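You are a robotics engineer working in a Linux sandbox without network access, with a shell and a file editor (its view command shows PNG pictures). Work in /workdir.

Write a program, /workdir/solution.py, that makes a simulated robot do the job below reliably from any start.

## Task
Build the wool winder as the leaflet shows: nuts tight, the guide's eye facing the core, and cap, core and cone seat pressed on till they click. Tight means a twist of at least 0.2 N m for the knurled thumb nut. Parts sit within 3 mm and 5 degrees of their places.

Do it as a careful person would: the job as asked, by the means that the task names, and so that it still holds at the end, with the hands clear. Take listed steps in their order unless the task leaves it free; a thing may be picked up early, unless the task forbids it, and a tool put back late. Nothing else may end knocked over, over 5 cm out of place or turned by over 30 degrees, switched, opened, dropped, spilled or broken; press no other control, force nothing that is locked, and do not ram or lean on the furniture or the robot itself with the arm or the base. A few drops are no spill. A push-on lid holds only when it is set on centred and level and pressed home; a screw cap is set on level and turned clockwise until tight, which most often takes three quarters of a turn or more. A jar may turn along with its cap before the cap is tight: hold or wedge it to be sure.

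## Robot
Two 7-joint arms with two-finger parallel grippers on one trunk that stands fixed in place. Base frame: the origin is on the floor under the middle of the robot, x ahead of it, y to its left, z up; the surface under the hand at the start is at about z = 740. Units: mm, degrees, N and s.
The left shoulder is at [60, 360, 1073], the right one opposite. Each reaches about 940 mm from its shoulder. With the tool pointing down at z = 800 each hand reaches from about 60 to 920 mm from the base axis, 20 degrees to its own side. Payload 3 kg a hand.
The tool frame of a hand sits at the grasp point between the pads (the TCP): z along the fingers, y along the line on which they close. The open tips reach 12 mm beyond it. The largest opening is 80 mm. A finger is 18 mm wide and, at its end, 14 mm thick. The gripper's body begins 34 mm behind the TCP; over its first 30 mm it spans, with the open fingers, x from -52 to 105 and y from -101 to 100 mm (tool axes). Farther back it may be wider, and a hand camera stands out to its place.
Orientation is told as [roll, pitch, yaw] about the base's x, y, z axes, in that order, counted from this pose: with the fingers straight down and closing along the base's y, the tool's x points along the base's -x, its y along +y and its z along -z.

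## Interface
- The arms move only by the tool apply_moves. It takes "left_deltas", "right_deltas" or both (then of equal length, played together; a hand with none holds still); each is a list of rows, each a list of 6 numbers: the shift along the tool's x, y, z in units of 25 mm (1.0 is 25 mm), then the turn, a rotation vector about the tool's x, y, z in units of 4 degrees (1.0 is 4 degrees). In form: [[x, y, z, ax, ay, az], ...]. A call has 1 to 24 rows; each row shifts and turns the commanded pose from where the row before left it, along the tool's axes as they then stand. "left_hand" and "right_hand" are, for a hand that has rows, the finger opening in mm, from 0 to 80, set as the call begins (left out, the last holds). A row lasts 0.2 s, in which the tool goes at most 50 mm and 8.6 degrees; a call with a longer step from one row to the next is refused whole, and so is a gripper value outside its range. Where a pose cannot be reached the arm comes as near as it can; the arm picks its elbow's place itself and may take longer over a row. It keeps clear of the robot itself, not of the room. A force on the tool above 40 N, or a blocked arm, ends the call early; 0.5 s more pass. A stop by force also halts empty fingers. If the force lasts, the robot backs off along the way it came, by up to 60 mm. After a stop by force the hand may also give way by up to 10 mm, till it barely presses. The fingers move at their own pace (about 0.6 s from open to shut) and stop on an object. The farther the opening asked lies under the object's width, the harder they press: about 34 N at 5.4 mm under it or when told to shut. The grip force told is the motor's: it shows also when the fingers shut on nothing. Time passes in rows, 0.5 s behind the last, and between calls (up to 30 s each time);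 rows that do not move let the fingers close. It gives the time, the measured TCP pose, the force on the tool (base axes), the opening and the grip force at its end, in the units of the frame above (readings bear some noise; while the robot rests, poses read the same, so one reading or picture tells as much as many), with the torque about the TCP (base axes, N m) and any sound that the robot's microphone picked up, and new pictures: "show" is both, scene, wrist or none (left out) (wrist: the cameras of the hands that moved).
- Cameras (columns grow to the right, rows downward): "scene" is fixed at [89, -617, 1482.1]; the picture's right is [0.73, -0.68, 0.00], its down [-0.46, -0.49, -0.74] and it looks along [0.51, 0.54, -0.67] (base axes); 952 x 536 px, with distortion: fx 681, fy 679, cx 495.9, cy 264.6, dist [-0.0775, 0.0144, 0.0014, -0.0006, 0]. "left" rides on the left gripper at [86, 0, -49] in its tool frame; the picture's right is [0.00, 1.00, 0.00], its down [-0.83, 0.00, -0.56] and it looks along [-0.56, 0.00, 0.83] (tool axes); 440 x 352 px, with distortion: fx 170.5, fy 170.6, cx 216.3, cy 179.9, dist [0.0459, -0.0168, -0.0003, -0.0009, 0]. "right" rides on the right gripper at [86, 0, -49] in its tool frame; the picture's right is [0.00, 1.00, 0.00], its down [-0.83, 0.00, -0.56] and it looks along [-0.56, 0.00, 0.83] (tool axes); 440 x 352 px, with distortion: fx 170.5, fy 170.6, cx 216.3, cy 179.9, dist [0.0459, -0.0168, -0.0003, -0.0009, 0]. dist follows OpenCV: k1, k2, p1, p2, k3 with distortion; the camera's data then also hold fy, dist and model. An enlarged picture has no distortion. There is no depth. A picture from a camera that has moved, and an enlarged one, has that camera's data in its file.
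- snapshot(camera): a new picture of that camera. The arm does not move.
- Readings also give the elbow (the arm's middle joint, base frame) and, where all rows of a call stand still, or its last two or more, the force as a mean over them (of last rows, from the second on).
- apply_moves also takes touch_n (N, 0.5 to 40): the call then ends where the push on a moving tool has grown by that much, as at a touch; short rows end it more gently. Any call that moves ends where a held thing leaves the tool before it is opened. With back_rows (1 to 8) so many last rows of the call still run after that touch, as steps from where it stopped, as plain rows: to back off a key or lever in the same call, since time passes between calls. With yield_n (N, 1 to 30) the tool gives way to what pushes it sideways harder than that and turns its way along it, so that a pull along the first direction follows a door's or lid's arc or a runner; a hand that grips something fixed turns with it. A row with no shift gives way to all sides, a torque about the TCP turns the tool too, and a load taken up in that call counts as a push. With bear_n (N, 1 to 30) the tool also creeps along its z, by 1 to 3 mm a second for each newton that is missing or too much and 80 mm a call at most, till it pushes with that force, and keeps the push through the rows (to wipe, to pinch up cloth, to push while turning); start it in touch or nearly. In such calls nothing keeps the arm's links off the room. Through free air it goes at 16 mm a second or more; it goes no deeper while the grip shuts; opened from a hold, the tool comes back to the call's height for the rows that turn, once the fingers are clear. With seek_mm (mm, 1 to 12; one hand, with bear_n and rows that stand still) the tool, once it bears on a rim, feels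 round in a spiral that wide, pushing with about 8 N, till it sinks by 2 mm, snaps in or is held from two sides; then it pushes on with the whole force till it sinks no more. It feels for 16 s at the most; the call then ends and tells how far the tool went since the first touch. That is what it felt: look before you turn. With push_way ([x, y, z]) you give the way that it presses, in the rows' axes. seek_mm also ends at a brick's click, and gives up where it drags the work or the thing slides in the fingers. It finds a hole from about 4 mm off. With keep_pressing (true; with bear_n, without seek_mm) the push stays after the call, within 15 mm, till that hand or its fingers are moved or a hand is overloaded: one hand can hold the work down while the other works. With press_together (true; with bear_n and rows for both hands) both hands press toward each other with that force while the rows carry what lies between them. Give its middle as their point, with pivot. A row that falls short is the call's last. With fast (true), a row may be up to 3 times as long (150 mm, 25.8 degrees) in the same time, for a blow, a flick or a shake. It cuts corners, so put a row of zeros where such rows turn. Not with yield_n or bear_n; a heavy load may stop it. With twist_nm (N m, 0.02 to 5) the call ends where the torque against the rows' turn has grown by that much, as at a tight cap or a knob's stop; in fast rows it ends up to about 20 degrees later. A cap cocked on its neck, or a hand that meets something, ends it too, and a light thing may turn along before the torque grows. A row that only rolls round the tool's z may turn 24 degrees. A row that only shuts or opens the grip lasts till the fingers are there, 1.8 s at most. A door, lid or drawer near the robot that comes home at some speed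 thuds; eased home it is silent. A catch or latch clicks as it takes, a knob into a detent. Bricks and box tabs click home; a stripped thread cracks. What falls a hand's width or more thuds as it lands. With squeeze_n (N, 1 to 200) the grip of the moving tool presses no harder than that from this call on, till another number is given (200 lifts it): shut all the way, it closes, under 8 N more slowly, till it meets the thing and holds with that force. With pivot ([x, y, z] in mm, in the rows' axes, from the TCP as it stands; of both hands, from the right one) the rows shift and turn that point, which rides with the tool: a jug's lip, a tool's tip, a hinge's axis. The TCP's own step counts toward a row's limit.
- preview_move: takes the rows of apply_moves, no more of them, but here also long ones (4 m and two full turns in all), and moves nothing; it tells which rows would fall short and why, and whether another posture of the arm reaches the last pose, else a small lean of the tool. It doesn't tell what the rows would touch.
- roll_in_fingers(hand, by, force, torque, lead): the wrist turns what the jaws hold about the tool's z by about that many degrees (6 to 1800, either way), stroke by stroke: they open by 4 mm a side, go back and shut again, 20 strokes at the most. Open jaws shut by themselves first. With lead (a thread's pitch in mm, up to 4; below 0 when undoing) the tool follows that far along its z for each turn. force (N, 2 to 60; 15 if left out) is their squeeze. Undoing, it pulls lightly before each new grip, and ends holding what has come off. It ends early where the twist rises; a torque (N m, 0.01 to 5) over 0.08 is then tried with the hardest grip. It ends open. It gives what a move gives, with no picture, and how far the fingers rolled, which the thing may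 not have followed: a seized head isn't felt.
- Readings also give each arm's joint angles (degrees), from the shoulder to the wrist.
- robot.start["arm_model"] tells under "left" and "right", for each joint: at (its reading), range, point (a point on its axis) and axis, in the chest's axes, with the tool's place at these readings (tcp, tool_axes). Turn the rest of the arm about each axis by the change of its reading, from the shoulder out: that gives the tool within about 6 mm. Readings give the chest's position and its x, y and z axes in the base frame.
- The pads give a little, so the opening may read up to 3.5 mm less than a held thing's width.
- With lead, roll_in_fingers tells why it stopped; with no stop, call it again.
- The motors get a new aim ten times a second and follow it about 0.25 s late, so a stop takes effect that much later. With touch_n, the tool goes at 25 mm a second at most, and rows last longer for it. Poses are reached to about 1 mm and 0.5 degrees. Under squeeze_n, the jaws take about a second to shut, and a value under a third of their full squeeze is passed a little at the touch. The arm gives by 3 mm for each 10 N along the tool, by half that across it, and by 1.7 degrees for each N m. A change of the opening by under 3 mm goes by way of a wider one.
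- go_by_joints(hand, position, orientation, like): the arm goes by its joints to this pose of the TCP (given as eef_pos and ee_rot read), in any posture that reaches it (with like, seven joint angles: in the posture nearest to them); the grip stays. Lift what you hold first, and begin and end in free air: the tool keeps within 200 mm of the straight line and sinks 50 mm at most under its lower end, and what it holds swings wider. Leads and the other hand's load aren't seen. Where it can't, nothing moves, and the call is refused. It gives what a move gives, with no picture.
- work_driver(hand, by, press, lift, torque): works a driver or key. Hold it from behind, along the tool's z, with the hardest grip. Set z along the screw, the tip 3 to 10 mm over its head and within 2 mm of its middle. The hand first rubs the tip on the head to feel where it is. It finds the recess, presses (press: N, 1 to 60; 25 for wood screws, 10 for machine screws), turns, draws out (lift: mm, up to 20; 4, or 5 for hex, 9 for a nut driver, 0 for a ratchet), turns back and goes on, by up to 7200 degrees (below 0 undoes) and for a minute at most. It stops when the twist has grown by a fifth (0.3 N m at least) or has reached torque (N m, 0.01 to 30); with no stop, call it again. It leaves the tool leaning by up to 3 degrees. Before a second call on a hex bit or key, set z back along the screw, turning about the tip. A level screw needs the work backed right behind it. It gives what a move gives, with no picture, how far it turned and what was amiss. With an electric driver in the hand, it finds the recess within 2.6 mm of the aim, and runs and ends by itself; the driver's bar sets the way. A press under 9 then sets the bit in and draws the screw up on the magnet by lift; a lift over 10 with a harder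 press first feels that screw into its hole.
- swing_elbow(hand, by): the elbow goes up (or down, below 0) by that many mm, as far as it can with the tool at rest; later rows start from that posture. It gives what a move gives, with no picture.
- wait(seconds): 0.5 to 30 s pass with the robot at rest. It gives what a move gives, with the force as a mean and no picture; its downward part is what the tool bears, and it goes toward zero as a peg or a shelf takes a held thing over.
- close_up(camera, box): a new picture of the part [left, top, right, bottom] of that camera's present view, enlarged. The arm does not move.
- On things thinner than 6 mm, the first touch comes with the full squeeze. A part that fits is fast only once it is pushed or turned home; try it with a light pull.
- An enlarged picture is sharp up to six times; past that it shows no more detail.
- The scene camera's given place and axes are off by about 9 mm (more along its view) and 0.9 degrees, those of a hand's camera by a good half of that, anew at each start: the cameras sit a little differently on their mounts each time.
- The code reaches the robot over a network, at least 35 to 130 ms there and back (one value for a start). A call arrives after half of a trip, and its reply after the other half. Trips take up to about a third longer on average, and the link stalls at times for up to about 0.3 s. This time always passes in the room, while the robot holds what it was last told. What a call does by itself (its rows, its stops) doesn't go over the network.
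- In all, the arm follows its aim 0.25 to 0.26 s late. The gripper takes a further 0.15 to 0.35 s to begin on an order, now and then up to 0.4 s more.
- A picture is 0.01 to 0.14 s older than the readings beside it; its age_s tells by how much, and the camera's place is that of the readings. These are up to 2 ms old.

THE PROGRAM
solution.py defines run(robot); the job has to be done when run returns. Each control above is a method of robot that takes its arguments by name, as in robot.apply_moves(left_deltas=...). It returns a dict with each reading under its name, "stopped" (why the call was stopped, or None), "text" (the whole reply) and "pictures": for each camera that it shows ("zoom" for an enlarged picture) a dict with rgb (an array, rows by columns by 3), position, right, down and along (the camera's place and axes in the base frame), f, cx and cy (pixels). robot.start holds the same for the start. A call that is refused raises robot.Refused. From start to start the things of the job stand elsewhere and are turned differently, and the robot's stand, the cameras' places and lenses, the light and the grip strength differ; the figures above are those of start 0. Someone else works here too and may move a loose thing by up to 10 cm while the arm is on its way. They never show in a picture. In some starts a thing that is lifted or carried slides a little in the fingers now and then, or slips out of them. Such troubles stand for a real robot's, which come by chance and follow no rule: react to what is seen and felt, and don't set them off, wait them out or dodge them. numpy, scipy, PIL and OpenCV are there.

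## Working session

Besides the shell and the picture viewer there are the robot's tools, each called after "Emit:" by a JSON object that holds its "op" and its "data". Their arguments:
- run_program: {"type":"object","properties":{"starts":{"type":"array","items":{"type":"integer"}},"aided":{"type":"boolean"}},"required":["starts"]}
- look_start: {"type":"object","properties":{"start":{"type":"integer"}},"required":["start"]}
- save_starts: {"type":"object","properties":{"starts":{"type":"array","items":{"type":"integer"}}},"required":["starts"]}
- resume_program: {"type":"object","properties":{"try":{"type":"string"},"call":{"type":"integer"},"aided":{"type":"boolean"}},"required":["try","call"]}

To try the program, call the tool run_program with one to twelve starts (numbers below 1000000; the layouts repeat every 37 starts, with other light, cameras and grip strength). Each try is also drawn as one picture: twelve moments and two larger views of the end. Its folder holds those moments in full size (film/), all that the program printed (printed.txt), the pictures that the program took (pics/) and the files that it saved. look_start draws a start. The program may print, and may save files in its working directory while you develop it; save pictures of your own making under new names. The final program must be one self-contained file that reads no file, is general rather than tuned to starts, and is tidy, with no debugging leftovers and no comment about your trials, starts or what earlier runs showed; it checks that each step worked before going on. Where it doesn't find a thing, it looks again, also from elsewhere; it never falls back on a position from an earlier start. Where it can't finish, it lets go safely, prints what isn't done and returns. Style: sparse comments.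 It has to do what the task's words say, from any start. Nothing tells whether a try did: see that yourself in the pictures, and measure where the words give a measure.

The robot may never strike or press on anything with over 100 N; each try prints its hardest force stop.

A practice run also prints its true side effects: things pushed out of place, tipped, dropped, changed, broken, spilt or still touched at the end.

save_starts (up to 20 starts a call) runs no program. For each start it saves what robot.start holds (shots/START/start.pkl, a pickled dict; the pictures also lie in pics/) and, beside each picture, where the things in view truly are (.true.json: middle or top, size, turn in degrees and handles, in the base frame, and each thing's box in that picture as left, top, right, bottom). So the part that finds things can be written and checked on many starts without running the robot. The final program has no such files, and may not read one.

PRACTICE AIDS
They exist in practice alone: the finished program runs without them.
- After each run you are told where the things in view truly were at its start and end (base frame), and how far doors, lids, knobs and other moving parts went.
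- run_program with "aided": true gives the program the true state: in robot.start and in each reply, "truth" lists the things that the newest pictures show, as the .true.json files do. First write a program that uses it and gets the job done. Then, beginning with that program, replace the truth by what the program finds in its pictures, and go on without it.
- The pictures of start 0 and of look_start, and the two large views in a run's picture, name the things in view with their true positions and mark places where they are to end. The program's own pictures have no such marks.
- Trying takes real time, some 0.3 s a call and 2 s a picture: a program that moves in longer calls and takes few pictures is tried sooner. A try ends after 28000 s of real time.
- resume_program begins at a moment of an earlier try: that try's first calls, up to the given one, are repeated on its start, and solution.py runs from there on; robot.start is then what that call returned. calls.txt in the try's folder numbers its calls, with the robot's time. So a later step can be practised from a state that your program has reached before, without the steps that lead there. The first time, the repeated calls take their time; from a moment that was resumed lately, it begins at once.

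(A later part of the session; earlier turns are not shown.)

Emit:
{"op": "run_program", "data": {"starts": [25,62,60,57,63,148,149,150,151,153,155,156]}}

```text
start 25: the program ran to its end; ended at 1074 s after 641 calls; force stops 0; side effects: none; picture: runs/030_start25/film.png
truly, at the start (base frame, mm): large white gear middle [487.0, 334.0, 762.0], turned -5.0 degrees; yellow gear middle [402.0, 530.0, 751.0], turned -36.0 degrees; small orange gear middle [458.0, 439.0, 762.0], turned -11.0 degrees; black spacer middle [745.0, 133.0, 752.0], turned -12.0 degrees; black spacer middle [495.0, 111.0, 752.0], turned -16.0 degrees; gear cover middle [717.0, 405.0, 757.0], turned -91.0 degrees; red crank middle [617.0, -334.0, 764.0], turned 24.0 degrees; black platter middle [398.0, 6.0, 760.0], turned -77.0 degrees; yarn guide middle [757.0, -300.0, 807.0], turned 0.0 degrees; white tension disc middle [882.0, -201.0, 744.0], turned -5.0 degrees; white tension disc middle [770.0, -51.0, 744.0], turned -169.0 degrees; tension spring middle [846.0, -282.0, 749.0], turned 66.0 degrees; black axle cap middle [603.0, -173.0, 748.0], turned 33.0 degrees; teal core middle [511.0, -180.0, 781.0], turned -80.0 degrees; knurled thumb nut middle [483.0, -9.0, 748.0], turned -72.0 degrees; knurled thumb nut middle [708.0, -15.0, 748.0], turned 31.0 degrees
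truly, at the end (base frame, mm): large white gear middle [622.0, 150.0, 776.0], turned -30.0 degrees; yellow gear middle [622.0, 90.0, 765.0], turned -82.0 degrees; small orange gear middle [622.0, 54.0, 776.0], turned -61.0 degrees; black spacer middle [622.0, 0.0, 764.0], turned -25.0 degrees; black spacer middle [622.0, 204.0, 764.0], turned -54.0 degrees; gear cover middle [622.0, 103.0, 780.0], turned -90.0 degrees; red crank middle [640.0, 161.0, 815.0], turned -150.0 degrees; black platter middle [622.0, 54.0, 806.0], turned -121.0 degrees; yarn guide middle [552.0, 53.0, 811.0], turned 90.0 degrees; white tension disc middle [558.0, -35.0, 777.0], turned -45.0 degrees; white tension disc middle [558.0, -35.0, 768.0], turned -155.0 degrees; tension spring middle [556.0, -36.0, 791.0], turned 95.0 degrees; black axle cap middle [622.0, 150.0, 819.0], turned 47.0 degrees; teal core middle [622.0, 54.0, 848.0], turned -65.0 degrees; knurled thumb nut middle [622.0, 205.0, 791.0], turned -69.0 degrees; knurled thumb nut middle [622.0, 0.0, 791.0], turned 7.0 degrees
cpu 72 s, clock 1074 s

start 62: the program ran to its end; ended at 937 s after 489 calls; force stops 2, the hardest at 40 N; side effects: none; picture: runs/030_start62/film.png
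truly, at the start (base frame, mm): large white gear middle [487.0, 334.0, 762.0], turned -5.0 degrees; yellow gear middle [402.0, 530.0, 751.0], turned -36.0 degrees; small orange gear middle [458.0, 439.0, 762.0], turned -11.0 degrees; black spacer middle [745.0, 133.0, 752.0], turned -12.0 degrees; black spacer middle [495.0, 111.0, 752.0], turned -16.0 degrees; gear cover middle [717.0, 405.0, 757.0], turned -91.0 degrees; red crank middle [617.0, -334.0, 764.0], turned 24.0 degrees; black platter middle [398.0, 6.0, 760.0], turned -77.0 degrees; yarn guide middle [757.0, -300.0, 807.0], turned 0.0 degrees; white tension disc middle [882.0, -201.0, 744.0], turned -5.0 degrees; white tension disc middle [770.0, -51.0, 744.0], turned -169.0 degrees; tension spring middle [846.0, -282.0, 749.0], turned 66.0 degrees; black axle cap middle [603.0, -173.0, 748.0], turned 33.0 degrees; teal core middle [511.0, -180.0, 781.0], turned -80.0 degrees; knurled thumb nut middle [483.0, -9.0, 748.0], turned -72.0 degrees; knurled thumb nut middle [708.0, -15.0, 748.0], turned 31.0 degrees
truly, at the end (base frame, mm): large white gear middle [622.0, 151.0, 776.0], turned -14.0 degrees; yellow gear middle [622.0, 90.0, 765.0], turned -89.0 degrees; small orange gear middle [622.0, 54.0, 776.0], turned -51.0 degrees; black spacer middle [622.0, 0.0, 764.0], turned -29.0 degrees; black spacer middle [622.0, 205.0, 764.0], turned -70.0 degrees; gear cover middle [622.0, 102.0, 780.0], turned -90.0 degrees; red crank middle [616.0, 170.0, 815.0], turned -73.0 degrees; black platter middle [622.0, 54.0, 806.0], turned -50.0 degrees; yarn guide middle [421.0, -119.0, 799.0], turned 30.0 degrees; white tension disc middle [883.0, -198.0, 744.0], turned -3.0 degrees; white tension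 disc middle [557.0, -35.0, 768.0], turned -174.0 degrees; tension spring middle [846.0, -282.0, 749.0], turned 66.0 degrees; black axle cap middle [622.0, 150.0, 819.0], turned 48.0 degrees; teal core middle [622.0, 54.0, 848.0], turned -66.0 degrees; knurled thumb nut middle [622.0, 205.0, 791.0], turned -57.0 degrees; knurled thumb nut middle [622.0, 0.0, 791.0], turned 7.0 degrees
Stopped: too many steps. Not done: tension disc, tension spring, thumb nut, cone seat, yarn guide
cpu 126 s, clock 937 s

start 60: the program ran to its end; ended at 898 s after 562 calls; force stops 5, the hardest at 40 N; side effects: none; picture: runs/030_start60/film.png
truly, at the start (base frame, mm): large white gear middle [519.0, 405.0, 762.0], turned -105.0 degrees; yellow gear middle [442.0, 238.0, 751.0], turned 2.0 degrees; small orange gear middle [832.0, 299.0, 762.0], turned -91.0 degrees; black spacer middle [466.0, 148.0, 752.0], turned 167.0 degrees; black spacer middle [469.0, -96.0, 752.0], turned -151.0 degrees; gear cover middle [691.0, 306.0, 757.0], turned -56.0 degrees; red crank middle [512.0, -465.0, 764.0], turned -92.0 degrees; black platter middle [411.0, -282.0, 760.0], turned -152.0 degrees; yarn guide middle [756.0, -344.0, 807.0], turned -1.0 degrees; white tension disc middle [530.0, -268.0, 744.0], turned 110.0 degrees; white tension disc middle [721.0, -118.0, 744.0], turned -152.0 degrees; tension spring middle [618.0, -332.0, 749.0], turned 35.0 degrees; black axle cap middle [753.0, -518.0, 748.0], turned 145.0 degrees; teal core middle [467.0, -379.0, 781.0], turned 42.0 degrees; knurled thumb nut middle [410.0, 16.0, 748.0], turned 53.0 degrees; knurled thumb nut middle [737.0, 127.0, 748.0], turned -45.0 degrees
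truly, at the end (base frame, mm): large white gear middle [622.0, 50.0, 776.0], turned -139.0 degrees; yellow gear middle [622.0, -10.0, 765.0], turned -11.0 degrees; small orange gear middle [622.0, -46.0, 776.0], turned -138.0 degrees; black spacer middle [622.0, -100.0, 764.0], turned 155.0 degrees; black spacer middle [622.0, 105.0, 764.0], turned -139.0 degrees; gear cover middle [621.0, 3.0, 780.0], turned -90.0 degrees; red crank middle [618.0, 71.0, 815.0], turned -80.0 degrees; black platter middle [622.0, -46.0, 806.0], turned -137.0 degrees; yarn guide middle [552.0, -46.0, 811.0], turned 90.0 degrees; white tension disc middle [557.0, -135.0, 777.0], turned 124.0 degrees; white tension disc middle [557.0, -135.0, 768.0], turned -151.0 degrees; tension spring middle [557.0, -135.0, 791.0], turned 51.0 degrees; black axle cap middle [622.0, 51.0, 819.0], turned -171.0 degrees; teal core middle [622.0, -46.0, 848.0], turned 72.0 degrees; knurled thumb nut middle [622.0, 105.0, 791.0], turned 14.0 degrees; knurled thumb nut middle [622.0, -100.0, 791.0], turned -90.0 degrees
cpu 21 s, clock 898 s

start 57: the program ran to its end; ended at 919 s after 537 calls; force stops 0; side effects: none; picture: runs/030_start57/film.png
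truly, at the start (base frame, mm): large white gear middle [750.0, 57.0, 762.0], turned -130.0 degrees; yellow gear middle [564.0, 336.0, 751.0], turned 92.0 degrees; small orange gear middle [633.0, 382.0, 762.0], turned -111.0 degrees; black spacer middle [799.0, 434.0, 752.0], turned 151.0 degrees; black spacer middle [666.0, 222.0, 752.0], turned -109.0 degrees; gear cover middle [786.0, 275.0, 757.0], turned -89.0 degrees; red crank middle [807.0, -448.0, 764.0], turned 5.0 degrees; black platter middle [454.0, -442.0, 760.0], turned 162.0 degrees; yarn guide middle [668.0, -426.0, 807.0], turned -1.0 degrees; white tension disc middle [648.0, -222.0, 744.0], turned -88.0 degrees; white tension disc middle [450.0, -366.0, 744.0], turned 138.0 degrees; tension spring middle [850.0, -238.0, 749.0], turned 152.0 degrees; black axle cap middle [689.0, -137.0, 748.0], turned 59.0 degrees; teal core middle [452.0, -86.0, 781.0], turned -143.0 degrees; knurled thumb nut middle [769.0, -65.0, 748.0], turned -88.0 degrees; knurled thumb nut middle [771.0, -164.0, 748.0], turned 123.0 degrees
truly, at the end (base frame, mm): large white gear middle [622.0, 100.0, 776.0], turned -135.0 degrees; yellow gear middle [622.0, 40.0, 765.0], turned 59.0 degrees; small orange gear middle [622.0, 4.0, 776.0], turned -135.0 degrees; black spacer middle [622.0, -50.0, 764.0], turned 113.0 degrees; black spacer middle [622.0, 155.0, 764.0], turned -127.0 degrees; gear cover middle [621.0, 53.0, 780.0], turned -90.0 degrees; red crank middle [617.0, 120.0, 815.0], turned -75.0 degrees; black platter middle [623.0, 4.0, 806.0], turned -135.0 degrees; yarn guide middle [552.0, 4.0, 811.0], turned 90.0 degrees; white tension disc middle [557.0, -85.0, 768.0], turned -74.0 degrees; white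 tension disc middle [557.0, -85.0, 777.0], turned 166.0 degrees; tension spring middle [558.0, -84.0, 791.0], turned 166.0 degrees; black axle cap middle [622.0, 100.0, 819.0], turned 121.0 degrees; teal core middle [623.0, 4.0, 848.0], turned -144.0 degrees; knurled thumb nut middle [622.0, 155.0, 791.0], turned -102.0 degrees; knurled thumb nut middle [622.0, -50.0, 791.0], turned 115.0 degrees
cpu 19 s, clock 919 s

start 63: the program ran to its end; ended at 936 s after 584 calls; force stops 2, the hardest at 40 N; side effects: none; picture: runs/030_start63/film.png
truly, at the start (base frame, mm): large white gear middle [681.0, 488.0, 762.0], turned 78.0 degrees; yellow gear middle [526.0, 389.0, 751.0], turned -71.0 degrees; small orange gear middle [511.0, 133.0, 762.0], turned 126.0 degrees; black spacer middle [609.0, 285.0, 752.0], turned 55.0 degrees; black spacer middle [741.0, 278.0, 752.0], turned 134.0 degrees; gear cover middle [807.0, 350.0, 757.0], turned -90.0 degrees; red crank middle [743.0, -153.0, 764.0], turned -47.0 degrees; black platter middle [742.0, -20.0, 760.0], turned -157.0 degrees; yarn guide middle [729.0, -366.0, 807.0], turned 5.0 degrees; white tension disc middle [843.0, -343.0, 744.0], turned 63.0 degrees; white tension disc middle [543.0, -169.0, 744.0], turned 85.0 degrees; tension spring middle [830.0, -1.0, 749.0], turned -59.0 degrees; black axle cap middle [866.0, -213.0, 748.0], turned -61.0 degrees; teal core middle [488.0, 50.0, 781.0], turned -17.0 degrees; knurled thumb nut middle [721.0, 403.0, 748.0], turned -52.0 degrees; knurled thumb nut middle [745.0, 59.0, 748.0], turned -82.0 degrees
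truly, at the end (base frame, mm): large white gear middle [672.0, 150.0, 776.0], turned 43.0 degrees; yellow gear middle [672.0, 90.0, 765.0], turned -104.0 degrees; small orange gear middle [672.0, 53.0, 776.0], turned 134.0 degrees; black spacer middle [672.0, 205.0, 764.0], turned 40.0 degrees; black spacer middle [672.0, 0.0, 764.0], turned 105.0 degrees; gear cover middle [672.0, 102.0, 780.0], turned -90.0 degrees; red crank middle [667.0, 170.0, 815.0], turned -77.0 degrees; black platter middle [672.0, 53.0, 806.0], turned -166.0 degrees; yarn guide middle [602.0, 53.0, 811.0], turned 90.0 degrees; white tension disc middle [607.0, -35.0, 777.0], turned 92.0 degrees; white tension disc middle [607.0, -35.0, 768.0], turned 86.0 degrees; tension spring middle [606.0, -35.0, 791.0], turned -59.0 degrees; black axle cap middle [672.0, 150.0, 820.0], turned -16.0 degrees; teal core middle [672.0, 53.0, 848.0], turned -2.0 degrees; knurled thumb nut middle [672.0, 0.0, 791.0], turned -108.0 degrees; knurled thumb nut middle [607.0, -35.0, 808.0], turned -122.0 degrees
cpu 27 s, clock 936 s

start 148: the program ran to its end; ended at 932 s after 573 calls; force stops 0; side effects: none; picture: runs/030_start148/film.png
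truly, at the start (base frame, mm): large white gear middle [430.0, 245.0, 762.0], turned -146.0 degrees; yellow gear middle [503.0, 477.0, 751.0], turned -173.0 degrees; small orange gear middle [550.0, 392.0, 762.0], turned 109.0 degrees; black spacer middle [791.0, 124.0, 752.0], turned 10.0 degrees; black spacer middle [890.0, 301.0, 752.0], turned 110.0 degrees; gear cover middle [706.0, 398.0, 757.0], turned -85.0 degrees; red crank middle [758.0, -74.0, 764.0], turned 139.0 degrees; black platter middle [901.0, -265.0, 760.0], turned 169.0 degrees; yarn guide middle [757.0, -300.0, 807.0], turned 0.0 degrees; white tension disc middle [653.0, -179.0, 744.0], turned 98.0 degrees; white tension disc middle [492.0, -204.0, 744.0], turned 118.0 degrees; tension spring middle [845.0, -305.0, 749.0], turned 80.0 degrees; black axle cap middle [681.0, -277.0, 748.0], turned 93.0 degrees; teal core middle [526.0, -337.0, 781.0], turned -83.0 degrees; knurled thumb nut middle [760.0, 74.0, 748.0], turned -101.0 degrees; knurled thumb nut middle [579.0, 310.0, 748.0], turned 135.0 degrees
truly, at the end (base frame, mm): large white gear middle [622.0, 151.0, 776.0], turned -150.0 degrees; yellow gear middle [622.0, 90.0, 765.0], turned 143.0 degrees; small orange gear middle [622.0, 54.0, 776.0], turned 88.0 degrees; black spacer middle [622.0, 205.0, 764.0], turned -51.0 degrees; black spacer middle [622.0, 0.0, 764.0], turned 81.0 degrees; gear cover middle [621.0, 103.0, 780.0], turned -90.0 degrees; red crank middle [622.0, 171.0, 815.0], turned -90.0 degrees; black platter middle [623.0, 54.0, 806.0], turned -152.0 degrees; yarn guide middle [552.0, 54.0, 811.0], turned 90.0 degrees; white tension disc middle [557.0, -35.0, 768.0], turned 113.0 degrees; white tension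 disc middle [557.0, -34.0, 777.0], turned 134.0 degrees; tension spring middle [556.0, -35.0, 791.0], turned 108.0 degrees; black axle cap middle [622.0, 151.0, 819.0], turned 122.0 degrees; teal core middle [623.0, 54.0, 848.0], turned -53.0 degrees; knurled thumb nut middle [622.0, 0.0, 791.0], turned -139.0 degrees; knurled thumb nut middle [557.0, -35.0, 808.0], turned 67.0 degrees
cpu 23 s, clock 932 s

start 149: the program ran to its end; ended at 971 s after 599 calls; force stops 0; side effects: none; picture: runs/030_start149/film.png
truly, at the start (base frame, mm): large white gear middle [445.0, 249.0, 762.0], turned -23.0 degrees; yellow gear middle [565.0, 291.0, 751.0], turned -160.0 degrees; small orange gear middle [599.0, 447.0, 762.0], turned -118.0 degrees; black spacer middle [463.0, 96.0, 752.0], turned -35.0 degrees; black spacer middle [548.0, 170.0, 752.0], turned -86.0 degrees; gear cover middle [751.0, 302.0, 757.0], turned -87.0 degrees; red crank middle [533.0, -538.0, 764.0], turned 108.0 degrees; black platter middle [545.0, -289.0, 760.0], turned 172.0 degrees; yarn guide middle [760.0, -408.0, 807.0], turned 6.0 degrees; white tension disc middle [908.0, -364.0, 744.0], turned -149.0 degrees; white tension disc middle [474.0, -170.0, 744.0], turned 32.0 degrees; tension spring middle [651.0, -416.0, 749.0], turned -43.0 degrees; black axle cap middle [762.0, 13.0, 748.0], turned 115.0 degrees; teal core middle [674.0, -290.0, 781.0], turned -89.0 degrees; knurled thumb nut middle [668.0, 286.0, 748.0], turned 4.0 degrees; knurled thumb nut middle [728.0, -118.0, 748.0], turned -99.0 degrees
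truly, at the end (base frame, mm): large white gear middle [622.0, 51.0, 776.0], turned -30.0 degrees; yellow gear middle [622.0, -10.0, 765.0], turned 172.0 degrees; small orange gear middle [622.0, -46.0, 776.0], turned -150.0 degrees; black spacer middle [622.0, 105.0, 764.0], turned -35.0 degrees; black spacer middle [622.0, -100.0, 764.0], turned -103.0 degrees; gear cover middle [623.0, 3.0, 780.0], turned -90.0 degrees; red crank middle [621.0, 71.0, 815.0], turned -88.0 degrees; black platter middle [622.0, -47.0, 806.0], turned -150.0 degrees; yarn guide middle [552.0, -46.0, 811.0], turned 90.0 degrees; white tension disc middle [557.0, -134.0, 777.0], turned -148.0 degrees; white tension disc middle [557.0, -135.0, 768.0], turned 32.0 degrees; tension spring middle [557.0, -136.0, 791.0], turned -16.0 degrees; black axle cap middle [622.0, 51.0, 819.0], turned 116.0 degrees; teal core middle [622.0, -47.0, 848.0], turned -61.0 degrees; knurled thumb nut middle [557.0, -135.0, 808.0], turned -64.0 degrees; knurled thumb nut middle [622.0, 105.0, 791.0], turned -108.0 degrees
cpu 31 s, clock 971 s

start 150: the program ran to its end; ended at 900 s after 548 calls; force stops 0; side effects: none; picture: runs/030_start150/film.png
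truly, at the start (base frame, mm): large white gear middle [506.0, 175.0, 762.0], turned 125.0 degrees; yellow gear middle [699.0, 319.0, 751.0], turned 84.0 degrees; small orange gear middle [720.0, 602.0, 762.0], turned 77.0 degrees; black spacer middle [556.0, 61.0, 752.0], turned -111.0 degrees; black spacer middle [473.0, 549.0, 752.0], turned -69.0 degrees; gear cover middle [800.0, 417.0, 757.0], turned -76.0 degrees; red crank middle [720.0, -348.0, 764.0], turned 21.0 degrees; black platter middle [612.0, -175.0, 760.0], turned -10.0 degrees; yarn guide middle [828.0, -288.0, 807.0], turned -7.0 degrees; white tension disc middle [639.0, -269.0, 744.0], turned 96.0 degrees; white tension disc middle [792.0, 129.0, 744.0], turned 78.0 degrees; tension spring middle [735.0, -126.0, 749.0], turned 154.0 degrees; black axle cap middle [532.0, -39.0, 748.0], turned -46.0 degrees; teal core middle [817.0, -17.0, 781.0], turned -92.0 degrees; knurled thumb nut middle [606.0, 333.0, 748.0], turned -142.0 degrees; knurled thumb nut middle [767.0, -83.0, 748.0], turned 155.0 degrees
truly, at the end (base frame, mm): large white gear middle [672.0, 201.0, 776.0], turned 135.0 degrees; yellow gear middle [672.0, 140.0, 765.0], turned 75.0 degrees; small orange gear middle [672.0, 104.0, 776.0], turned 46.0 degrees; black spacer middle [672.0, 255.0, 764.0], turned -37.0 degrees; black spacer middle [672.0, 50.0, 764.0], turned -114.0 degrees; gear cover middle [671.0, 153.0, 780.0], turned -90.0 degrees; black platter middle [672.0, 103.0, 806.0], turned 46.0 degrees; yarn guide middle [602.0, 104.0, 811.0], turned 90.0 degrees; white tension disc middle [607.0, 15.0, 777.0], turned 127.0 degrees; white tension disc middle [607.0, 16.0, 768.0], turned 93.0 degrees; tension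 spring middle [607.0, 16.0, 791.0], turned 169.0 degrees; black axle cap middle [672.0, 201.0, 819.0], turned -16.0 degrees; teal core middle [672.0, 103.0, 848.0], turned -98.0 degrees; knurled thumb nut middle [607.0, 15.0, 808.0], turned 164.0 degrees; knurled thumb nut middle [672.0, 50.0, 791.0], turned 144.0 degrees; knurled thumb nut middle [672.0, 255.0, 791.0], turned -40.0 degrees
cpu 20 s, clock 900 s

start 151: the program ran to its end; ended at 319 s after 308 calls; force stops 0; side effects: none; picture: runs/030_start151/film.png
truly, at the start (base frame, mm): large white gear middle [744.0, 240.0, 762.0], turned 151.0 degrees; yellow gear middle [546.0, 447.0, 751.0], turned -30.0 degrees; small orange gear middle [603.0, 521.0, 762.0], turned 108.0 degrees; black spacer middle [680.0, 405.0, 752.0], turned -13.0 degrees; black spacer middle [608.0, 474.0, 752.0], turned -73.0 degrees; gear cover middle [767.0, 439.0, 757.0], turned -92.0 degrees; red crank middle [613.0, -21.0, 773.0], turned -144.0 degrees; black platter middle [469.0, -110.0, 760.0], turned 140.0 degrees; yarn guide middle [761.0, -176.0, 807.0], turned -2.0 degrees; white tension disc middle [545.0, -100.0, 744.0], turned 67.0 degrees; white tension disc middle [419.0, -6.0, 744.0], turned 141.0 degrees; tension spring middle [721.0, 15.0, 749.0], turned 134.0 degrees; black axle cap middle [617.0, -83.0, 748.0], turned 5.0 degrees; teal core middle [450.0, 65.0, 781.0], turned -66.0 degrees; knurled thumb nut middle [414.0, 279.0, 748.0], turned 30.0 degrees; knurled thumb nut middle [626.0, 419.0, 748.0], turned -29.0 degrees
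truly, at the end (base frame, mm): large white gear middle [744.0, 240.0, 762.0], turned 151.0 degrees; yellow gear middle [546.0, 447.0, 751.0], turned -30.0 degrees; small orange gear middle [603.0, 521.0, 762.0], turned 108.0 degrees; black spacer middle [680.0, 405.0, 752.0], turned -13.0 degrees; black spacer middle [608.0, 474.0, 752.0], turned -73.0 degrees; gear cover middle [767.0, 439.0, 757.0], turned -92.0 degrees; red crank middle [613.0, -21.0, 773.0], turned -144.0 degrees; black platter middle [469.0, -110.0, 760.0], turned 140.0 degrees; yarn guide middle [761.0, -176.0, 807.0], turned -2.0 degrees; white tension disc middle [545.0, -100.0, 744.0], turned 67.0 degrees; white tension disc middle [419.0, -6.0, 744.0], turned 141.0 degrees; tension spring middle [721.0, 15.0, 749.0], turned 134.0 degrees; black axle cap middle [617.0, -83.0, 748.0], turned 5.0 degrees; teal core middle [450.0, 65.0, 781.0], turned -66.0 degrees; knurled thumb nut middle [414.0, 279.0, 748.0], turned 30.0 degrees; knurled thumb nut middle [626.0, 419.0, 748.0], turned -29.0 degrees
Stopped: the base is not in sight. Not done: white gear, yellow gear, orange gear, spacer, spacer, gear cover, thumb nut, thumb nut, crank, platter, axle cap, core, tension disc, tension disc, tension spring, thumb nut, cone seat, yarn guide
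cpu 16 s, clock 319 s

start 153: the program ran to its end; ended at 915 s after 559 calls; force stops 1, the hardest at 40 N; side effects: none; picture: runs/030_start153/film.png
truly, at the start (base frame, mm): large white gear middle [403.0, 129.0, 762.0], turned 176.0 degrees; yellow gear middle [416.0, 274.0, 751.0], turned 36.0 degrees; small orange gear middle [579.0, 311.0, 762.0], turned -90.0 degrees; black spacer middle [619.0, 443.0, 752.0], turned 108.0 degrees; black spacer middle [495.0, 394.0, 752.0], turned -128.0 degrees; gear cover middle [774.0, 325.0, 757.0], turned -88.0 degrees; red crank middle [516.0, -260.0, 764.0], turned -28.0 degrees; black platter middle [428.0, -292.0, 760.0], turned 99.0 degrees; yarn guide middle [674.0, -379.0, 807.0], turned -1.0 degrees; white tension disc middle [611.0, -193.0, 744.0], turned -148.0 degrees; white tension disc middle [782.0, -309.0, 744.0], turned -67.0 degrees; tension spring middle [762.0, -44.0, 749.0], turned 2.0 degrees; black axle cap middle [537.0, -181.0, 748.0], turned 1.0 degrees; teal core middle [401.0, -194.0, 781.0], turned 112.0 degrees; knurled thumb nut middle [481.0, 190.0, 748.0], turned 63.0 degrees; knurled thumb nut middle [468.0, 44.0, 748.0], turned 135.0 degrees
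truly, at the end (base frame, mm): large white gear middle [622.0, 151.0, 776.0], turned 169.0 degrees; yellow gear middle [622.0, 90.0, 765.0], turned 9.0 degrees; small orange gear middle [622.0, 54.0, 776.0], turned -122.0 degrees; black spacer middle [622.0, 0.0, 764.0], turned 65.0 degrees; black spacer middle [622.0, 205.0, 764.0], turned -143.0 degrees; gear cover middle [622.0, 103.0, 780.0], turned -90.0 degrees; red crank middle [615.0, 170.0, 815.0], turned -72.0 degrees; black platter middle [622.0, 54.0, 806.0], turned 118.0 degrees; yarn guide middle [552.0, 54.0, 811.0], turned 90.0 degrees; white tension disc middle [557.0, -35.0, 768.0], turned -133.0 degrees; white tension disc middle [557.0, -35.0, 777.0], turned -36.0 degrees; tension spring middle [556.0, -36.0, 791.0], turned 18.0 degrees; black axle cap middle [622.0, 151.0, 819.0], turned 31.0 degrees; teal core middle [622.0, 54.0, 848.0], turned 124.0 degrees; knurled thumb nut middle [622.0, 0.0, 791.0], turned 29.0 degrees; knurled thumb nut middle [622.0, 205.0, 791.0], turned 130.0 degrees
cpu 24 s, clock 915 s

start 155: the program ran to its end; ended at 982 s after 589 calls; force stops 0; side effects: none; picture: runs/030_start155/film.png
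truly, at the start (base frame, mm): large white gear middle [524.0, 405.0, 762.0], turned 164.0 degrees; yellow gear middle [810.0, 433.0, 751.0], turned -40.0 degrees; small orange gear middle [750.0, 90.0, 762.0], turned -172.0 degrees; black spacer middle [672.0, 184.0, 752.0], turned 9.0 degrees; black spacer middle [457.0, 184.0, 752.0], turned -65.0 degrees; gear cover middle [760.0, 248.0, 757.0], turned -88.0 degrees; red crank middle [666.0, -289.0, 757.0], turned 69.0 degrees; black platter middle [482.0, -117.0, 760.0], turned -78.0 degrees; yarn guide middle [741.0, -422.0, 807.0], turned -1.0 degrees; white tension disc middle [888.0, -323.0, 744.0], turned -121.0 degrees; white tension disc middle [804.0, -416.0, 744.0], turned 176.0 degrees; tension spring middle [811.0, -333.0, 749.0], turned 135.0 degrees; black axle cap middle [465.0, -265.0, 748.0], turned -40.0 degrees; teal core middle [610.0, -310.0, 781.0], turned 97.0 degrees; knurled thumb nut middle [686.0, 280.0, 748.0], turned 20.0 degrees; knurled thumb nut middle [475.0, -35.0, 748.0], turned -146.0 degrees
truly, at the end (base frame, mm): large white gear middle [622.0, 51.0, 776.0], turned 136.0 degrees; yellow gear middle [622.0, -10.0, 765.0], turned -75.0 degrees; small orange gear middle [622.0, -46.0, 776.0], turned 167.0 degrees; black spacer middle [622.0, 105.0, 764.0], turned -7.0 degrees; black spacer middle [622.0, -100.0, 764.0], turned -57.0 degrees; gear cover middle [621.0, 3.0, 780.0], turned -90.0 degrees; red crank middle [627.0, 71.0, 815.0], turned -104.0 degrees; black platter middle [622.0, -46.0, 806.0], turned -73.0 degrees; yarn guide middle [552.0, -46.0, 811.0], turned 90.0 degrees; white tension disc middle [557.0, -135.0, 768.0], turned -106.0 degrees; white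 tension disc middle [557.0, -135.0, 777.0], turned -157.0 degrees; tension spring middle [556.0, -135.0, 791.0], turned 150.0 degrees; teal core middle [622.0, -46.0, 848.0], turned 127.0 degrees; knurled thumb nut middle [557.0, -135.0, 808.0], turned -53.0 degrees; knurled thumb nut middle [622.0, 105.0, 791.0], turned -156.0 degrees; knurled thumb nut middle [622.0, -100.0, 791.0], turned -61.0 degrees
cpu 27 s, clock 982 s

start 156: the program ran to its end; ended at 984 s after 602 calls; force stops 0; side effects: none; picture: runs/030_start156/film.png
truly, at the start (base frame, mm): large white gear middle [537.0, 337.0, 762.0], turned 177.0 degrees; yellow gear middle [509.0, 446.0, 751.0], turned -15.0 degrees; small orange gear middle [668.0, 464.0, 762.0], turned -89.0 degrees; black spacer middle [889.0, 360.0, 752.0], turned -37.0 degrees; black spacer middle [686.0, 329.0, 752.0], turned -151.0 degrees; gear cover middle [762.0, 406.0, 757.0], turned -92.0 degrees; red crank middle [702.0, -197.0, 753.0], turned -47.0 degrees; black platter middle [896.0, -359.0, 760.0], turned 3.0 degrees; yarn guide middle [795.0, -313.0, 807.0], turned 9.0 degrees; white tension disc middle [771.0, -17.0, 744.0], turned 93.0 degrees; white tension disc middle [833.0, -80.0, 744.0], turned -31.0 degrees; tension spring middle [561.0, -169.0, 749.0], turned 5.0 degrees; black axle cap middle [756.0, -91.0, 748.0], turned 57.0 degrees; teal core middle [893.0, -174.0, 781.0], turned -37.0 degrees; knurled thumb nut middle [754.0, 194.0, 748.0], turned 170.0 degrees; knurled thumb nut middle [838.0, 34.0, 748.0], turned 156.0 degrees
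truly, at the end (base frame, mm): large white gear middle [672.0, 151.0, 776.0], turned 160.0 degrees; yellow gear middle [672.0, 90.0, 765.0], turned -55.0 degrees; small orange gear middle [672.0, 54.0, 776.0], turned -140.0 degrees; black spacer middle [672.0, 0.0, 764.0], turned -113.0 degrees; black spacer middle [672.0, 205.0, 764.0], turned -166.0 degrees; gear cover middle [672.0, 102.0, 780.0], turned -90.0 degrees; red crank middle [688.0, 163.0, 815.0], turned -143.0 degrees; black platter middle [672.0, 54.0, 806.0], turned 40.0 degrees; yarn guide middle [602.0, 54.0, 811.0], turned 90.0 degrees; white tension disc middle [607.0, -35.0, 768.0], turned 92.0 degrees; white tension disc middle [608.0, -35.0, 777.0], turned -15.0 degrees; tension spring middle [607.0, -34.0, 791.0], turned 19.0 degrees; black axle cap middle [672.0, 151.0, 820.0], turned 71.0 degrees; teal core middle [672.0, 54.0, 848.0], turned -22.0 degrees; knurled thumb nut middle [672.0, 205.0, 791.0], turned 145.0 degrees; knurled thumb nut middle [672.0, 0.0, 791.0], turned 129.0 degrees
cpu 26 s, clock 984 s
```

```bash
cd /workdir/dev; grep -nE "examine tension|TROUBLE|study|search|set down|DROP" /workdir/runs/030_start62/notes.txt | cut -c1-200 | head -40; echo; grep -nE "examine tension|TROUBLE|study|search|set down" /workdir/runs/030_start25/notes.txt | cut -c1-200 | head -20; echo; head -8 /workdir/runs/030_start151/notes.txt | cut -c1-150; cat m_vision.py
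```

```text
1:[35 50s] study ((crank 0.8)) [ 616.24 -334.41  762.94] [-0.36 -0.15  0.92]
140:[327 567s] examine tension disc ((thumb nut 0.44) (tension disc 0.96)) [-1.19  0.53 -0.  ]
155:[355 615s] set down yarn guide [ 420.22 -119.3   798.49]
156:[362 625s] examine tension disc ((thumb nut 0.99) (tension disc 0.97)) [ 0.6   0.37 -0.05]
157:[366 634s] study ((thumb nut 0.0) (tension disc 0.91)) [ 882.05 -200.19  743.26] [-0.01 -0.01  1.  ]
158:[366 634s] TROUBLE Trouble('the tension disc could not be taken') ((left [ 430.2  480.6 1032.2] None) (right [ 798.8 -132.   885.4] None))
159:[366 634s] search tension disc 0
161:[373 652s] examine tension disc ((thumb nut 0.98) (tension disc 0.96)) [ 1.33 -0.92 -0.06]
162:[377 661s] study ((thumb nut 0.02) (tension disc 0.9)) [ 881.72 -200.71  743.57] [-0.   -0.01  1.  ]
163:[377 661s] TROUBLE Trouble('the tension disc could not be taken') ((left [ 430.2  480.6 1032.2] None) (right [ 798.  -130.1  884.8] None))
164:[377 661s] search tension disc 0
166:[384 681s] examine tension disc ((thumb nut 0.98) (tension disc 0.95)) [ 2.03 -1.01 -0.07]
167:[388 691s] study ((thumb nut 0.21) (tension disc 0.97)) [ 881.45 -201.09  744.25] [-0.   -0.01  1.  ]
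169:[393 709s] TROUBLE Trouble('the tension disc could not be taken') ((left [ 430.2  480.6 1032.2] None) (right [ 815.2 -204.3  791.1] None))
170:[394 710s] search tension disc 0
172:[400 716s] examine tension disc ((thumb nut 0.99) (tension disc 0.94)) [ 0.03  0.08 -0.06]
173:[404 723s] study ((thumb nut 0.07) (tension disc 0.95)) [ 882.47 -197.97  743.44] [-0.01 -0.    1.  ]
174:[404 723s] TROUBLE Trouble('the tension disc could not be taken') ((left [ 430.2  480.6 1032.2] None) (right [ 828.3 -179.5  844.6] None))
175:[404 723s] search tension disc 0
177:[411 742s] examine tension disc ((thumb nut 0.99) (tension disc 0.91)) [ 0.73 -0.73 -0.06]
178:[415 751s] study ((thumb nut 0.06) (tension disc 0.92)) [ 881.65 -197.75  744.11] [-0.01 -0.01  1.  ]
179:[415 751s] TROUBLE Trouble('the tension disc could not be taken') ((left [ 430.2  480.6 1032.2] None) (right [ 800.3 -129.7  885. ] None))
180:[415 751s] search tension disc 0
182:[422 771s] examine tension disc ((thumb nut 0.97) (tension disc 0.94)) [ 1.22 -0.83 -0.06]
183:[426 780s] study ((thumb nut 0.08) (tension disc 0.93)) [ 882.36 -197.94  743.42] [-0.01 -0.    1.  ]
184:[426 780s] TROUBLE Trouble('the tension disc could not be taken') ((left [ 430.2  480.6 1032.2] None) (right [ 799.7 -126.7  884. ] None))
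185:[426 780s] search tension disc 0
187:[433 799s] examine tension disc ((thumb nut 0.98) (tension disc 0.94)) [ 0.97 -0.69 -0.08]
188:[437 808s] study ((thumb nut 0.1) (tension disc 0.93)) [ 881.88 -197.96  743.63] [-0.01 -0.01  1.  ]
189:[437 808s] TROUBLE Trouble('the tension disc could not be taken') ((left [ 430.2  480.6 1032.2] None) (right [ 798.6 -127.3  884.9] None))
190:[437 808s] search tension disc 0
192:[444 828s] examine tension disc ((thumb nut 0.97) (tension disc 0.9)) [ 1.63 -1.08 -0.06]
193:[448 836s] study ((thumb nut -0.01) (tension disc 0.76)) [ 882.23 -198.19  742.85] [ 0.02 -0.03  1.  ]
194:[448 836s] TROUBLE Trouble('the tension disc could not be taken') ((left [ 430.2  480.6 1032.2] None) (right [ 828.1 -178.6  843.9] None))
195:[448 836s] search tension disc 0
197:[455 854s] examine tension disc ((thumb nut 0.99) (tension disc 0.94)) [ 2.   -0.57 -0.05]
198:[459 863s] study ((thumb nut 0.02) (tension disc 0.93)) [ 882.13 -197.77  743.63] [-0.01 -0.01  1.  ]
199:[459 863s] TROUBLE Trouble('the tension disc could not be taken') ((left [ 430.2  480.6 1032.2] None) (right [ 797.3 -127.8  882.3] None))
200:[459 863s] search tension disc 0
202:[466 882s] examine tension disc ((thumb nut 0.98) (tension disc 0.92)) [ 1.56 -0.59 -0.07]

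1:[35 48s] study ((crank 0.75)) [ 616.91 -334.54  763.63] [-0.37 -0.16  0.92]
4:[45 72s] study ((white gear 0.76)) [557.9  371.49 761.57] [-0. -0.  1.]
111:[284 489s] TROUBLE Blocked('the right arm did not get through') ((left [ 431.1  480.9 1028.3] None) (right [ 426.  -109.3  875.4] stopped in row 18 (right hand): the arm was blocked; the commanded
112:[287 492s] TROUBLE Refused('it found no way there; nothing moved') ((left [ 429.8  479.4 1030. ] None) (right [ 425.3 -110.4 1009.3] None))
114:[293 501s] set down platter [421.02 -98.19 761.26]
115:[296 505s] TROUBLE Blocked('the right arm did not get through') ((left [ 429.8  479.4 1030. ] None) (right [ 417.4 -100.4  798.9] None))
148:[354 590s] examine tension disc ((thumb nut 0.4) (tension disc 0.94)) [-0.59 -1.04  0.15]
161:[377 630s] set down yarn guide [ 420.13 -120.33  798.86]
162:[384 639s] examine tension disc ((thumb nut 0.98) (tension disc 0.94)) [ 1.25  0.1  -0.09]
163:[388 647s] study ((thumb nut 0.22) (tension disc 0.95)) [ 882.26 -200.68  744.35] [-0.01 -0.01  1.  ]
164:[388 647s] TROUBLE Trouble('the tension disc could not be taken') ((left [ 429.9  478.9 1030. ] None) (right [ 828.5 -182.4  844.9] None))
165:[388 647s] search tension disc 0
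167:[395 665s] examine tension disc ((thumb nut 0.97) (tension disc 0.94)) [ 0.66 -0.97 -0.09]
168:[399 675s] study ((thumb nut 0.25) (tension disc 0.96)) [ 882.12 -200.98  744.41] [-0.   -0.01  1.  ]
169:[399 675s] TROUBLE Trouble('the tension disc could not be taken') ((left [ 429.9  478.9 1030. ] None) (right [ 864.5 -200.1  858. ] None))
170:[400 686s] search tension disc 0
172:[406 690s] examine tension disc ((thumb nut 0.96) (tension disc 0.96)) [ 0.11 -0.23 -0.1 ]
173:[410 698s] study ((thumb nut 0.19) (tension disc 0.95)) [ 882.52 -200.52  744.18] [-0.01 -0.    1.  ]
174:[410 698s] TROUBLE Trouble('the tension disc could not be taken') ((left [ 429.9  478.9 1030. ] None) (right [ 828.9 -182.   844.5] None))
175:[410 698s] search tension disc 0

[14 13s] TROUBLE Trouble('the base is not in sight') ((left [ 431.6  480.2 1029.2] None) (right [ 430.2 -479.4 1028.1] None))
[28 28s] TROUBLE Trouble('the base is not in sight') ((left [ 427.4  478.7 1030. ] None) (right [ 430.8 -480.  1031. ] None))
[42 40s] TROUBLE Trouble('the base is not in sight') ((left [ 432.   480.6 1030.7] None) (right [ 428.9 -480.1 1030.6] None))
[56 55s] TROUBLE Trouble('the base is not in sight') ((left [ 427.3  480.4 1029.8] None) (right [ 432.5 -481.4 1030.8] None))
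[70 71s] TROUBLE Trouble('the base is not in sight') ((left [ 433.1  479.1 1030.1] None) (right [ 429.3 -478.1 1029.8] None))
[84 85s] TROUBLE Trouble('the base is not in sight') ((left [ 429.2  480.6 1030. ] None) (right [ 430.1 -480.  1028.2] None))
[98 100s] TROUBLE Trouble('the base is not in sight') ((left [ 431.4  479.1 1030. ] None) (right [ 430.6 -480.7 1031.6] None))
[112 113s] TROUBLE Trouble('the base is not in sight') ((left [ 429.1  480.1 1029. ] None) (right [ 429.6 -478.5 1029. ] None))


# ---------------------------------------------------------------- pictures

# log(red / green) and log(blue / green) of each colour, with the table's as the camera's white balance
TABLE_CHROMA = np.array([-0.25, -0.21])
CHROMAS = [('table', -0.25, -0.21), ('table', -0.43, -0.38), ('plain', 0.0, 0.0), ('plain', 0.0, -0.1),
           ('blue', -0.3, 0.24), ('blue', -0.55, 0.35), ('teal', -0.8, 0.0), ('teal', -1.3, 0.02),
           ('green', -0.85, -0.75), ('yellow', 0.2, -1.15), ('yellow', 0.3, -1.7), ('red', 0.9, -0.7),
           ('red', 0.65, -0.15), ('red', 1.2, -0.2), ('wood', 0.28, -0.5)]
COLOURS = ['table', 'blue', 'plain', 'teal', 'green', 'yellow', 'red', 'wood']
FAINT = 0.25
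WIDE = (4, 3, 2, 1.4, 0.9, 0.6)


def chroma_of(rgb):
    soft = cv2.GaussianBlur(rgb.astype(np.float32), (0, 0), 0.8) + 5
    return np.log(soft[..., ::2] / soft[..., 1:2]), soft.mean(2)


class Camera:
    """What is known of a hand's camera: how it sits on its mount and how it shows the table."""

    def __init__(self):
        self.mount, self.tint, self.light = np.zeros(7), np.zeros(2), 140.0

    def balance(self, views):
        chroma, light = (np.concatenate(x) for x in zip(*(chroma_of(view.rgb[::2, ::2]) for view in views)))
        green = (chroma[..., 0] < -0.08) & (chroma[..., 1] < -0.04) & (light > 50)
        if green.any():
            self.tint, self.light = np.median(chroma[green], 0) - TABLE_CHROMA, np.median(light[green])


class View:
    """A picture without distortion and the camera that took it."""

    def __init__(self, picture, camera, hand):
        self.rgb, self.camera, self.hand = np.ascontiguousarray(picture['rgb']), camera, hand
        self.f, self.c = picture['f'], np.array([picture['cx'], picture['cy']])
        axes = Rotation.from_matrix(np.c_[picture['right'], picture['down'], picture['along']])
        self.given = Pose(picture['position'], axes.as_matrix())
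        self.size = np.array(self.rgb.shape[1::-1])
        self.blockers = [hand]
        self.soft = cv2.GaussianBlur(np.sqrt(self.rgb.astype(np.float32) + 12), (0, 0), 0.9)
        self.update()

    def update(self):
        mount = self.camera.mount
        self.pose = self.given @ Pose(mount[:3], turn(mount[3:6]))
        self.focal = self.f * (1 + mount[6] / 100)

    def sorted(self):
        """Each pixel's colour, its brightness as a share of the table's around it, and whether it is bluish."""
        chroma, light = chroma_of(self.rgb)
        chroma -= self.camera.tint.astype(np.float32)
        nearest = np.argmin([(chroma[..., 0] - a) ** 2 + (chroma[..., 1] - b) ** 2 for _, a, b in CHROMAS], 0)
        names = np.array([COLOURS.index(name) for name, _, _ in CHROMAS], np.uint8)[nearest]
        table = ((names == COLOURS.index('table')) & (light > 35)).astype(np.float32)
        weight, total = (cv2.blur(x, (151, 151)) for x in (table, table * light))
        tone = light * (weight + 0.01) / (total + 0.008 * self.camera.light)
        names[(tone < 0.3) & (names <= COLOURS.index('blue'))] = COLOURS.index('plain')
        return names, tone, (chroma[..., 1] - chroma[..., 0] > 0.13) & (tone > 0.5)

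    def grain(self):
        """The way of the edge at each pixel, as a doubled angle, with a length under one."""
        gx, gy = (cv2.Sobel(self.soft, -1, a, 1 - a, scale=1 / 8) for a in (1, 0))
        xx, yy, xy = (gx * gx).sum(2), (gy * gy).sum(2), (gx * gy).sum(2)
        return np.dstack([xx - yy, 2 * xy]) / (xx + yy + FAINT ** 2)[..., None]

    def mask(self, *colours):
        return np.isin(COLOURS, colours)[self.sorted[0]]

    def project(self, points):
        q = (np.asarray(points, float) - self.pose.p) @ self.pose.R
        scale = self.focal / np.maximum(q[..., 2], 1.0)
        return np.stack([q[..., 0] * scale + self.c[0], q[..., 1] * scale + self.c[1]], -1)

    def rays(self, pixels):
        d = (np.asarray(pixels, float) - self.c) / self.focal
        return np.concatenate([d, np.ones_like(d[..., :1])], -1) @ self.pose.R.T

    def on_level(self, pixels, z):
        d = self.rays(pixels)
        return self.pose.p + d * (z - self.pose.p[2]) / np.minimum(d[..., 2:], -1e-3)

    def scale(self, point):
        """Pixels per mm at a point."""
        return self.focal / max((point - self.pose.p) @ self.pose.axis, 1.0)

    def inside(self, pixels, border=2):
        return ((pixels >= border) & (pixels <= self.size - 1 - border)).all(-1)

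    def shows(self, points, border=2):
        """The share of these points that lie in the picture."""
        return self.inside(self.project(points), border).mean()

    def sees(self, points):
        """The share of these points that lie in the picture and behind nothing."""
        seen = self.inside(self.project(points))
        for shape, pose in self.blockers:
            seen[seen] = ~shape.hides(pose.inv(points[seen]), pose.inv(self.pose.p), 0.3)
        return seen.mean()

    def showing(self, mask):
        """This view with a mask for its picture."""
        view = copy.copy(self)
        view.soft = cv2.GaussianBlur(np.dstack([mask * np.float32(3)] * 3), (0, 0), 1.2)
        return view

    def silhouette(self, shape, pose):
        mask = np.zeros(self.size[::-1], np.uint8)
        pixels = (np.clip(self.project(pose(shape.corners)), -2e4, 2e4) * 16).astype(np.int32)
        for piece in np.split(pixels, np.cumsum([len(piece) for piece in shape.pieces[:-1]], dtype=int)):
            cv2.fillConvexPoly(mask, cv2.convexHull(piece), 1, shift=4)
        return mask.view(bool)


class Edges:
    """Where a picture should show the edges of a shape, and what it shows across them."""

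    STEP = 0.5

    def __init__(self, view, shape, pose):
        eye = pose.inv(view.pose.p)
        points, tangents = shape.edges(eye)
        world = pose(points)
        pixels = view.project(world)
        along = view.project(world + tangents @ pose.R.T * 0.1) - pixels
        self.scale = view.scale(world.mean(0))
        keep = view.inside(pixels, 3) & (np.linalg.norm(along, axis=1) > 0.025 * self.scale)
        keep[keep] = ~shape.hides(points[keep], eye)
        for other, place in view.blockers:
            keep[keep] = ~other.hides(place.inv(world[keep]), place.inv(view.pose.p), 0.3)
        self.view, self.points = view, points[keep]
        self.world, self.pixels, self.normals = world[keep], pixels[keep], unit(along[keep][:, ::-1] * [1, -1])
        self.offsets = self.strength = self.ridge = None

    def support(self, shifts=((0, 0, 0),)):
        """For each shift, how well the picture's edges follow the shape's: about 0 for chance, 1 at best."""
        if len(self.points) < 8:
            return np.zeros(len(shifts))
        some = slice(None, None, len(self.points) // 200 + 1)
        view, (nx, ny) = self.view, self.normals[some].T
        points, shifts = np.float32(view.pose.inv(self.world[some])), np.float32(np.array(shifts) @ view.pose.R)
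        x, y, z = (points[:, i] + shifts[:, [i]] for i in range(3))
        x, y = (np.float32(view.focal) * q / z + np.float32(c) for q, c in zip((x, y), view.c))
        grain = cv2.remap(view.grain, x, y, cv2.INTER_LINEAR).reshape(len(shifts), -1)
        return grain @ np.float32(np.c_[nx * nx - ny * ny, 2 * nx * ny]).ravel() / len(points)

    def sample(self, reach):
        half = int(max(reach * self.scale, 3) / self.STEP) + 2
        self.offsets = np.arange(-half, half + 1) * self.STEP
        steps = np.arange(-half - 1, half + 2) * self.STEP
        x, y = (np.float32(self.pixels[:, [i]] + steps * self.normals[:, [i]]) for i in (0, 1))
        nx, ny = np.float32(self.normals.T[..., None])
        profile = sum(cv2.remap(self.view.soft, x + k * ny, y - k * nx, cv2.INTER_CUBIC,
                                borderMode=cv2.BORDER_REPLICATE) for k in (-1.6, 0, 1.6)) / 3
        self.strength = s = np.sqrt((profile[:, 2:] - profile[:, :-2]) ** 2 @ np.ones(3, np.float32))
        self.ridge = np.zeros_like(s)
        self.ridge[:, 1:-1] = np.sqrt(s[:, 1:-1]) * ((s[:, 1:-1] >= s[:, :-2]) & (s[:, 1:-1] > s[:, 2:]))
        return self

    def shift(self, pose):
        return ((self.view.project(pose(self.points)) - self.pixels) * self.normals).sum(1)

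    def peaks(self, around, spread):
        """For each point the offset of the best edge near an offset, and its weight."""
        s = self.strength
        merit = self.ridge * np.exp(-0.5 * ((self.offsets - around[:, None]).astype(np.float32) / spread) ** 2)
        k = np.clip(merit.argmax(1), 1, s.shape[1] - 2)
        i = np.arange(len(k))
        a, b, c = s[i, k - 1], s[i, k], s[i, k + 1]
        offset = self.offsets[k] + self.STEP * np.clip((c - a) / np.maximum(2 * (2 * b - a - c), 1e-6), -1, 1)
        return offset, b ** 2 / (b ** 2 + FAINT ** 2) * (self.ridge[i, k] > 0)


def support(views, kind, pose):
    edges = [Edges(view, kind.shape, pose) for view in views]
    return sum(e.support()[0] * len(e.points) for e in edges) / max(sum(len(e.points) for e in edges), 1)


def snap(view, kind, poses, radius, ways=((1, 0, 0), (0, 1, 0))):
    """The pose, among these and their shifts along two ways, whose edges the picture shows best."""
    step = max(1.5 / view.scale(poses[0](kind.middle)), radius / 24)
    count = int(radius / step)
    grid = (np.indices((2 * count + 1,) * 2).reshape(2, -1).T - count) * step
    grid = grid[np.hypot(*grid.T) <= radius]
    shifts, toll = grid @ np.array(ways, float), 0.03 * (grid ** 2).sum(1) / max(radius, 1) ** 2
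    scores = np.array([Edges(view, kind.shape, pose).support(shifts) - toll for pose in poses])
    i, k = np.unravel_index(scores.argmax(), scores.shape)
    return poses[i].shifted(shifts[k])


def adjust(views, shape, place, spreads, reaches, x=None):
    """Fits the argument of place, which gives the shape's pose, to the edges in the views."""
    prior = 1 / np.array(spreads, float) ** 2
    x = np.zeros(len(prior)) if x is None else x
    for reach in reaches:
        pose = place(x)
        edges = [e.sample(2 * reach) for e in (Edges(view, shape, pose) for view in views) if len(e.points)]
        if not edges:
            break
        J = np.array([np.concatenate([e.shift(pose) for e in edges])
                      for pose in map(place, x + 0.02 * np.eye(len(x)))]).T / 0.02
        counts = [len(e.points) for e in edges]
        scale = np.repeat([e.scale for e in edges], counts)
        noise = np.maximum(0.3 * scale, 1.2) * max(reach, 1)
        d = np.zeros(len(x))
        for _ in range(4):
            now = np.split(J @ d, np.cumsum(counts)[:-1])
            offset, weight = np.hstack([e.peaks(c, max(reach * e.scale, 1.2)) for e, c in zip(edges, now)])
            weight = weight / (noise * (1 + ((offset - J @ d) / np.maximum(reach * scale / 2, 0.6)) ** 2)) ** 2
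            d = np.linalg.solve(J.T @ (J * weight[:, None]) + np.diag(prior), J.T @ (weight * offset) - prior * x)
        x = x + d
    place(x)
    return x


def refine(views, kind, pose, spreads, axes=np.eye(3), reaches=(1.6, 0.9, 0.6)):
    """Fits a pose; the spreads tell how far it may shift along the axes and turn about them."""
    middle = pose(kind.middle)

    def place(x):
        vector = axes @ x[3:]
        if not kind.period:
            vector = vector - pose.axis * (vector @ pose.axis)
        return pose.turned(vector, middle).shifted(axes @ x[:3])

    return place(adjust(views, kind.shape, place, spreads, reaches))


def spins(kind, pose, step, span=None):
    """The pose turned about the part's own axis, in steps."""
    span = kind.period if span is None else span
    return [pose @ Pose(R=rot_z(a)) for a in np.arange(-span / 2, span / 2 + 0.1, step)]


def centre_of(mask):
    x, y, w, h = cv2.boundingRect(mask.view(np.uint8))
    m = cv2.moments(mask[y:y + h + 1, x:x + w + 1].astype(np.uint8), True)
    return np.array([m['m10'], m['m01']]) / max(m['m00'], 1) + [x, y]


class Blob:
    """A patch of a part's main colour; where the picture is not 'telling', a part could hide."""

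    def __init__(self, view, mask, telling):
        self.view, self.mask, self.telling = view, mask, telling | mask
        self.centre = centre_of(mask)

    def shown(self, kind, pose):
        return self.view.silhouette(kind.patch, pose) & self.telling

    def overlap(self, kind, pose):
        whole = self.view.silhouette(kind.patch, pose)
        shown = whole & self.telling
        share = np.count_nonzero(shown) / max(np.count_nonzero(whole), 1)
        return np.count_nonzero(shown & self.mask) / np.count_nonzero(shown | self.mask) * min(1, 0.3 + share)

    def place(self, kind, pose):
        """The pose shifted on its level till the part covers the patch."""
        middle = pose(kind.middle)
        aim = self.view.on_level(self.centre, middle[2])
        pose = pose.shifted(aim - middle)
        for _ in range(2):
            shown = self.shown(kind, pose)
            if shown.any():
                pose = pose.shifted(aim - self.view.on_level(centre_of(shown), middle[2]))
        return pose

    def fits_tone(self, kind):
        tone = np.percentile(self.view.sorted[1][self.mask], 60)
        return float(np.clip(1 - 3 * max(kind.tone[0] - tone, tone - kind.tone[1]), 0.3, 1))


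def disc_of(radius):
    return cv2.getStructuringElement(cv2.MORPH_ELLIPSE, (2 * int(radius) + 1,) * 2)
```

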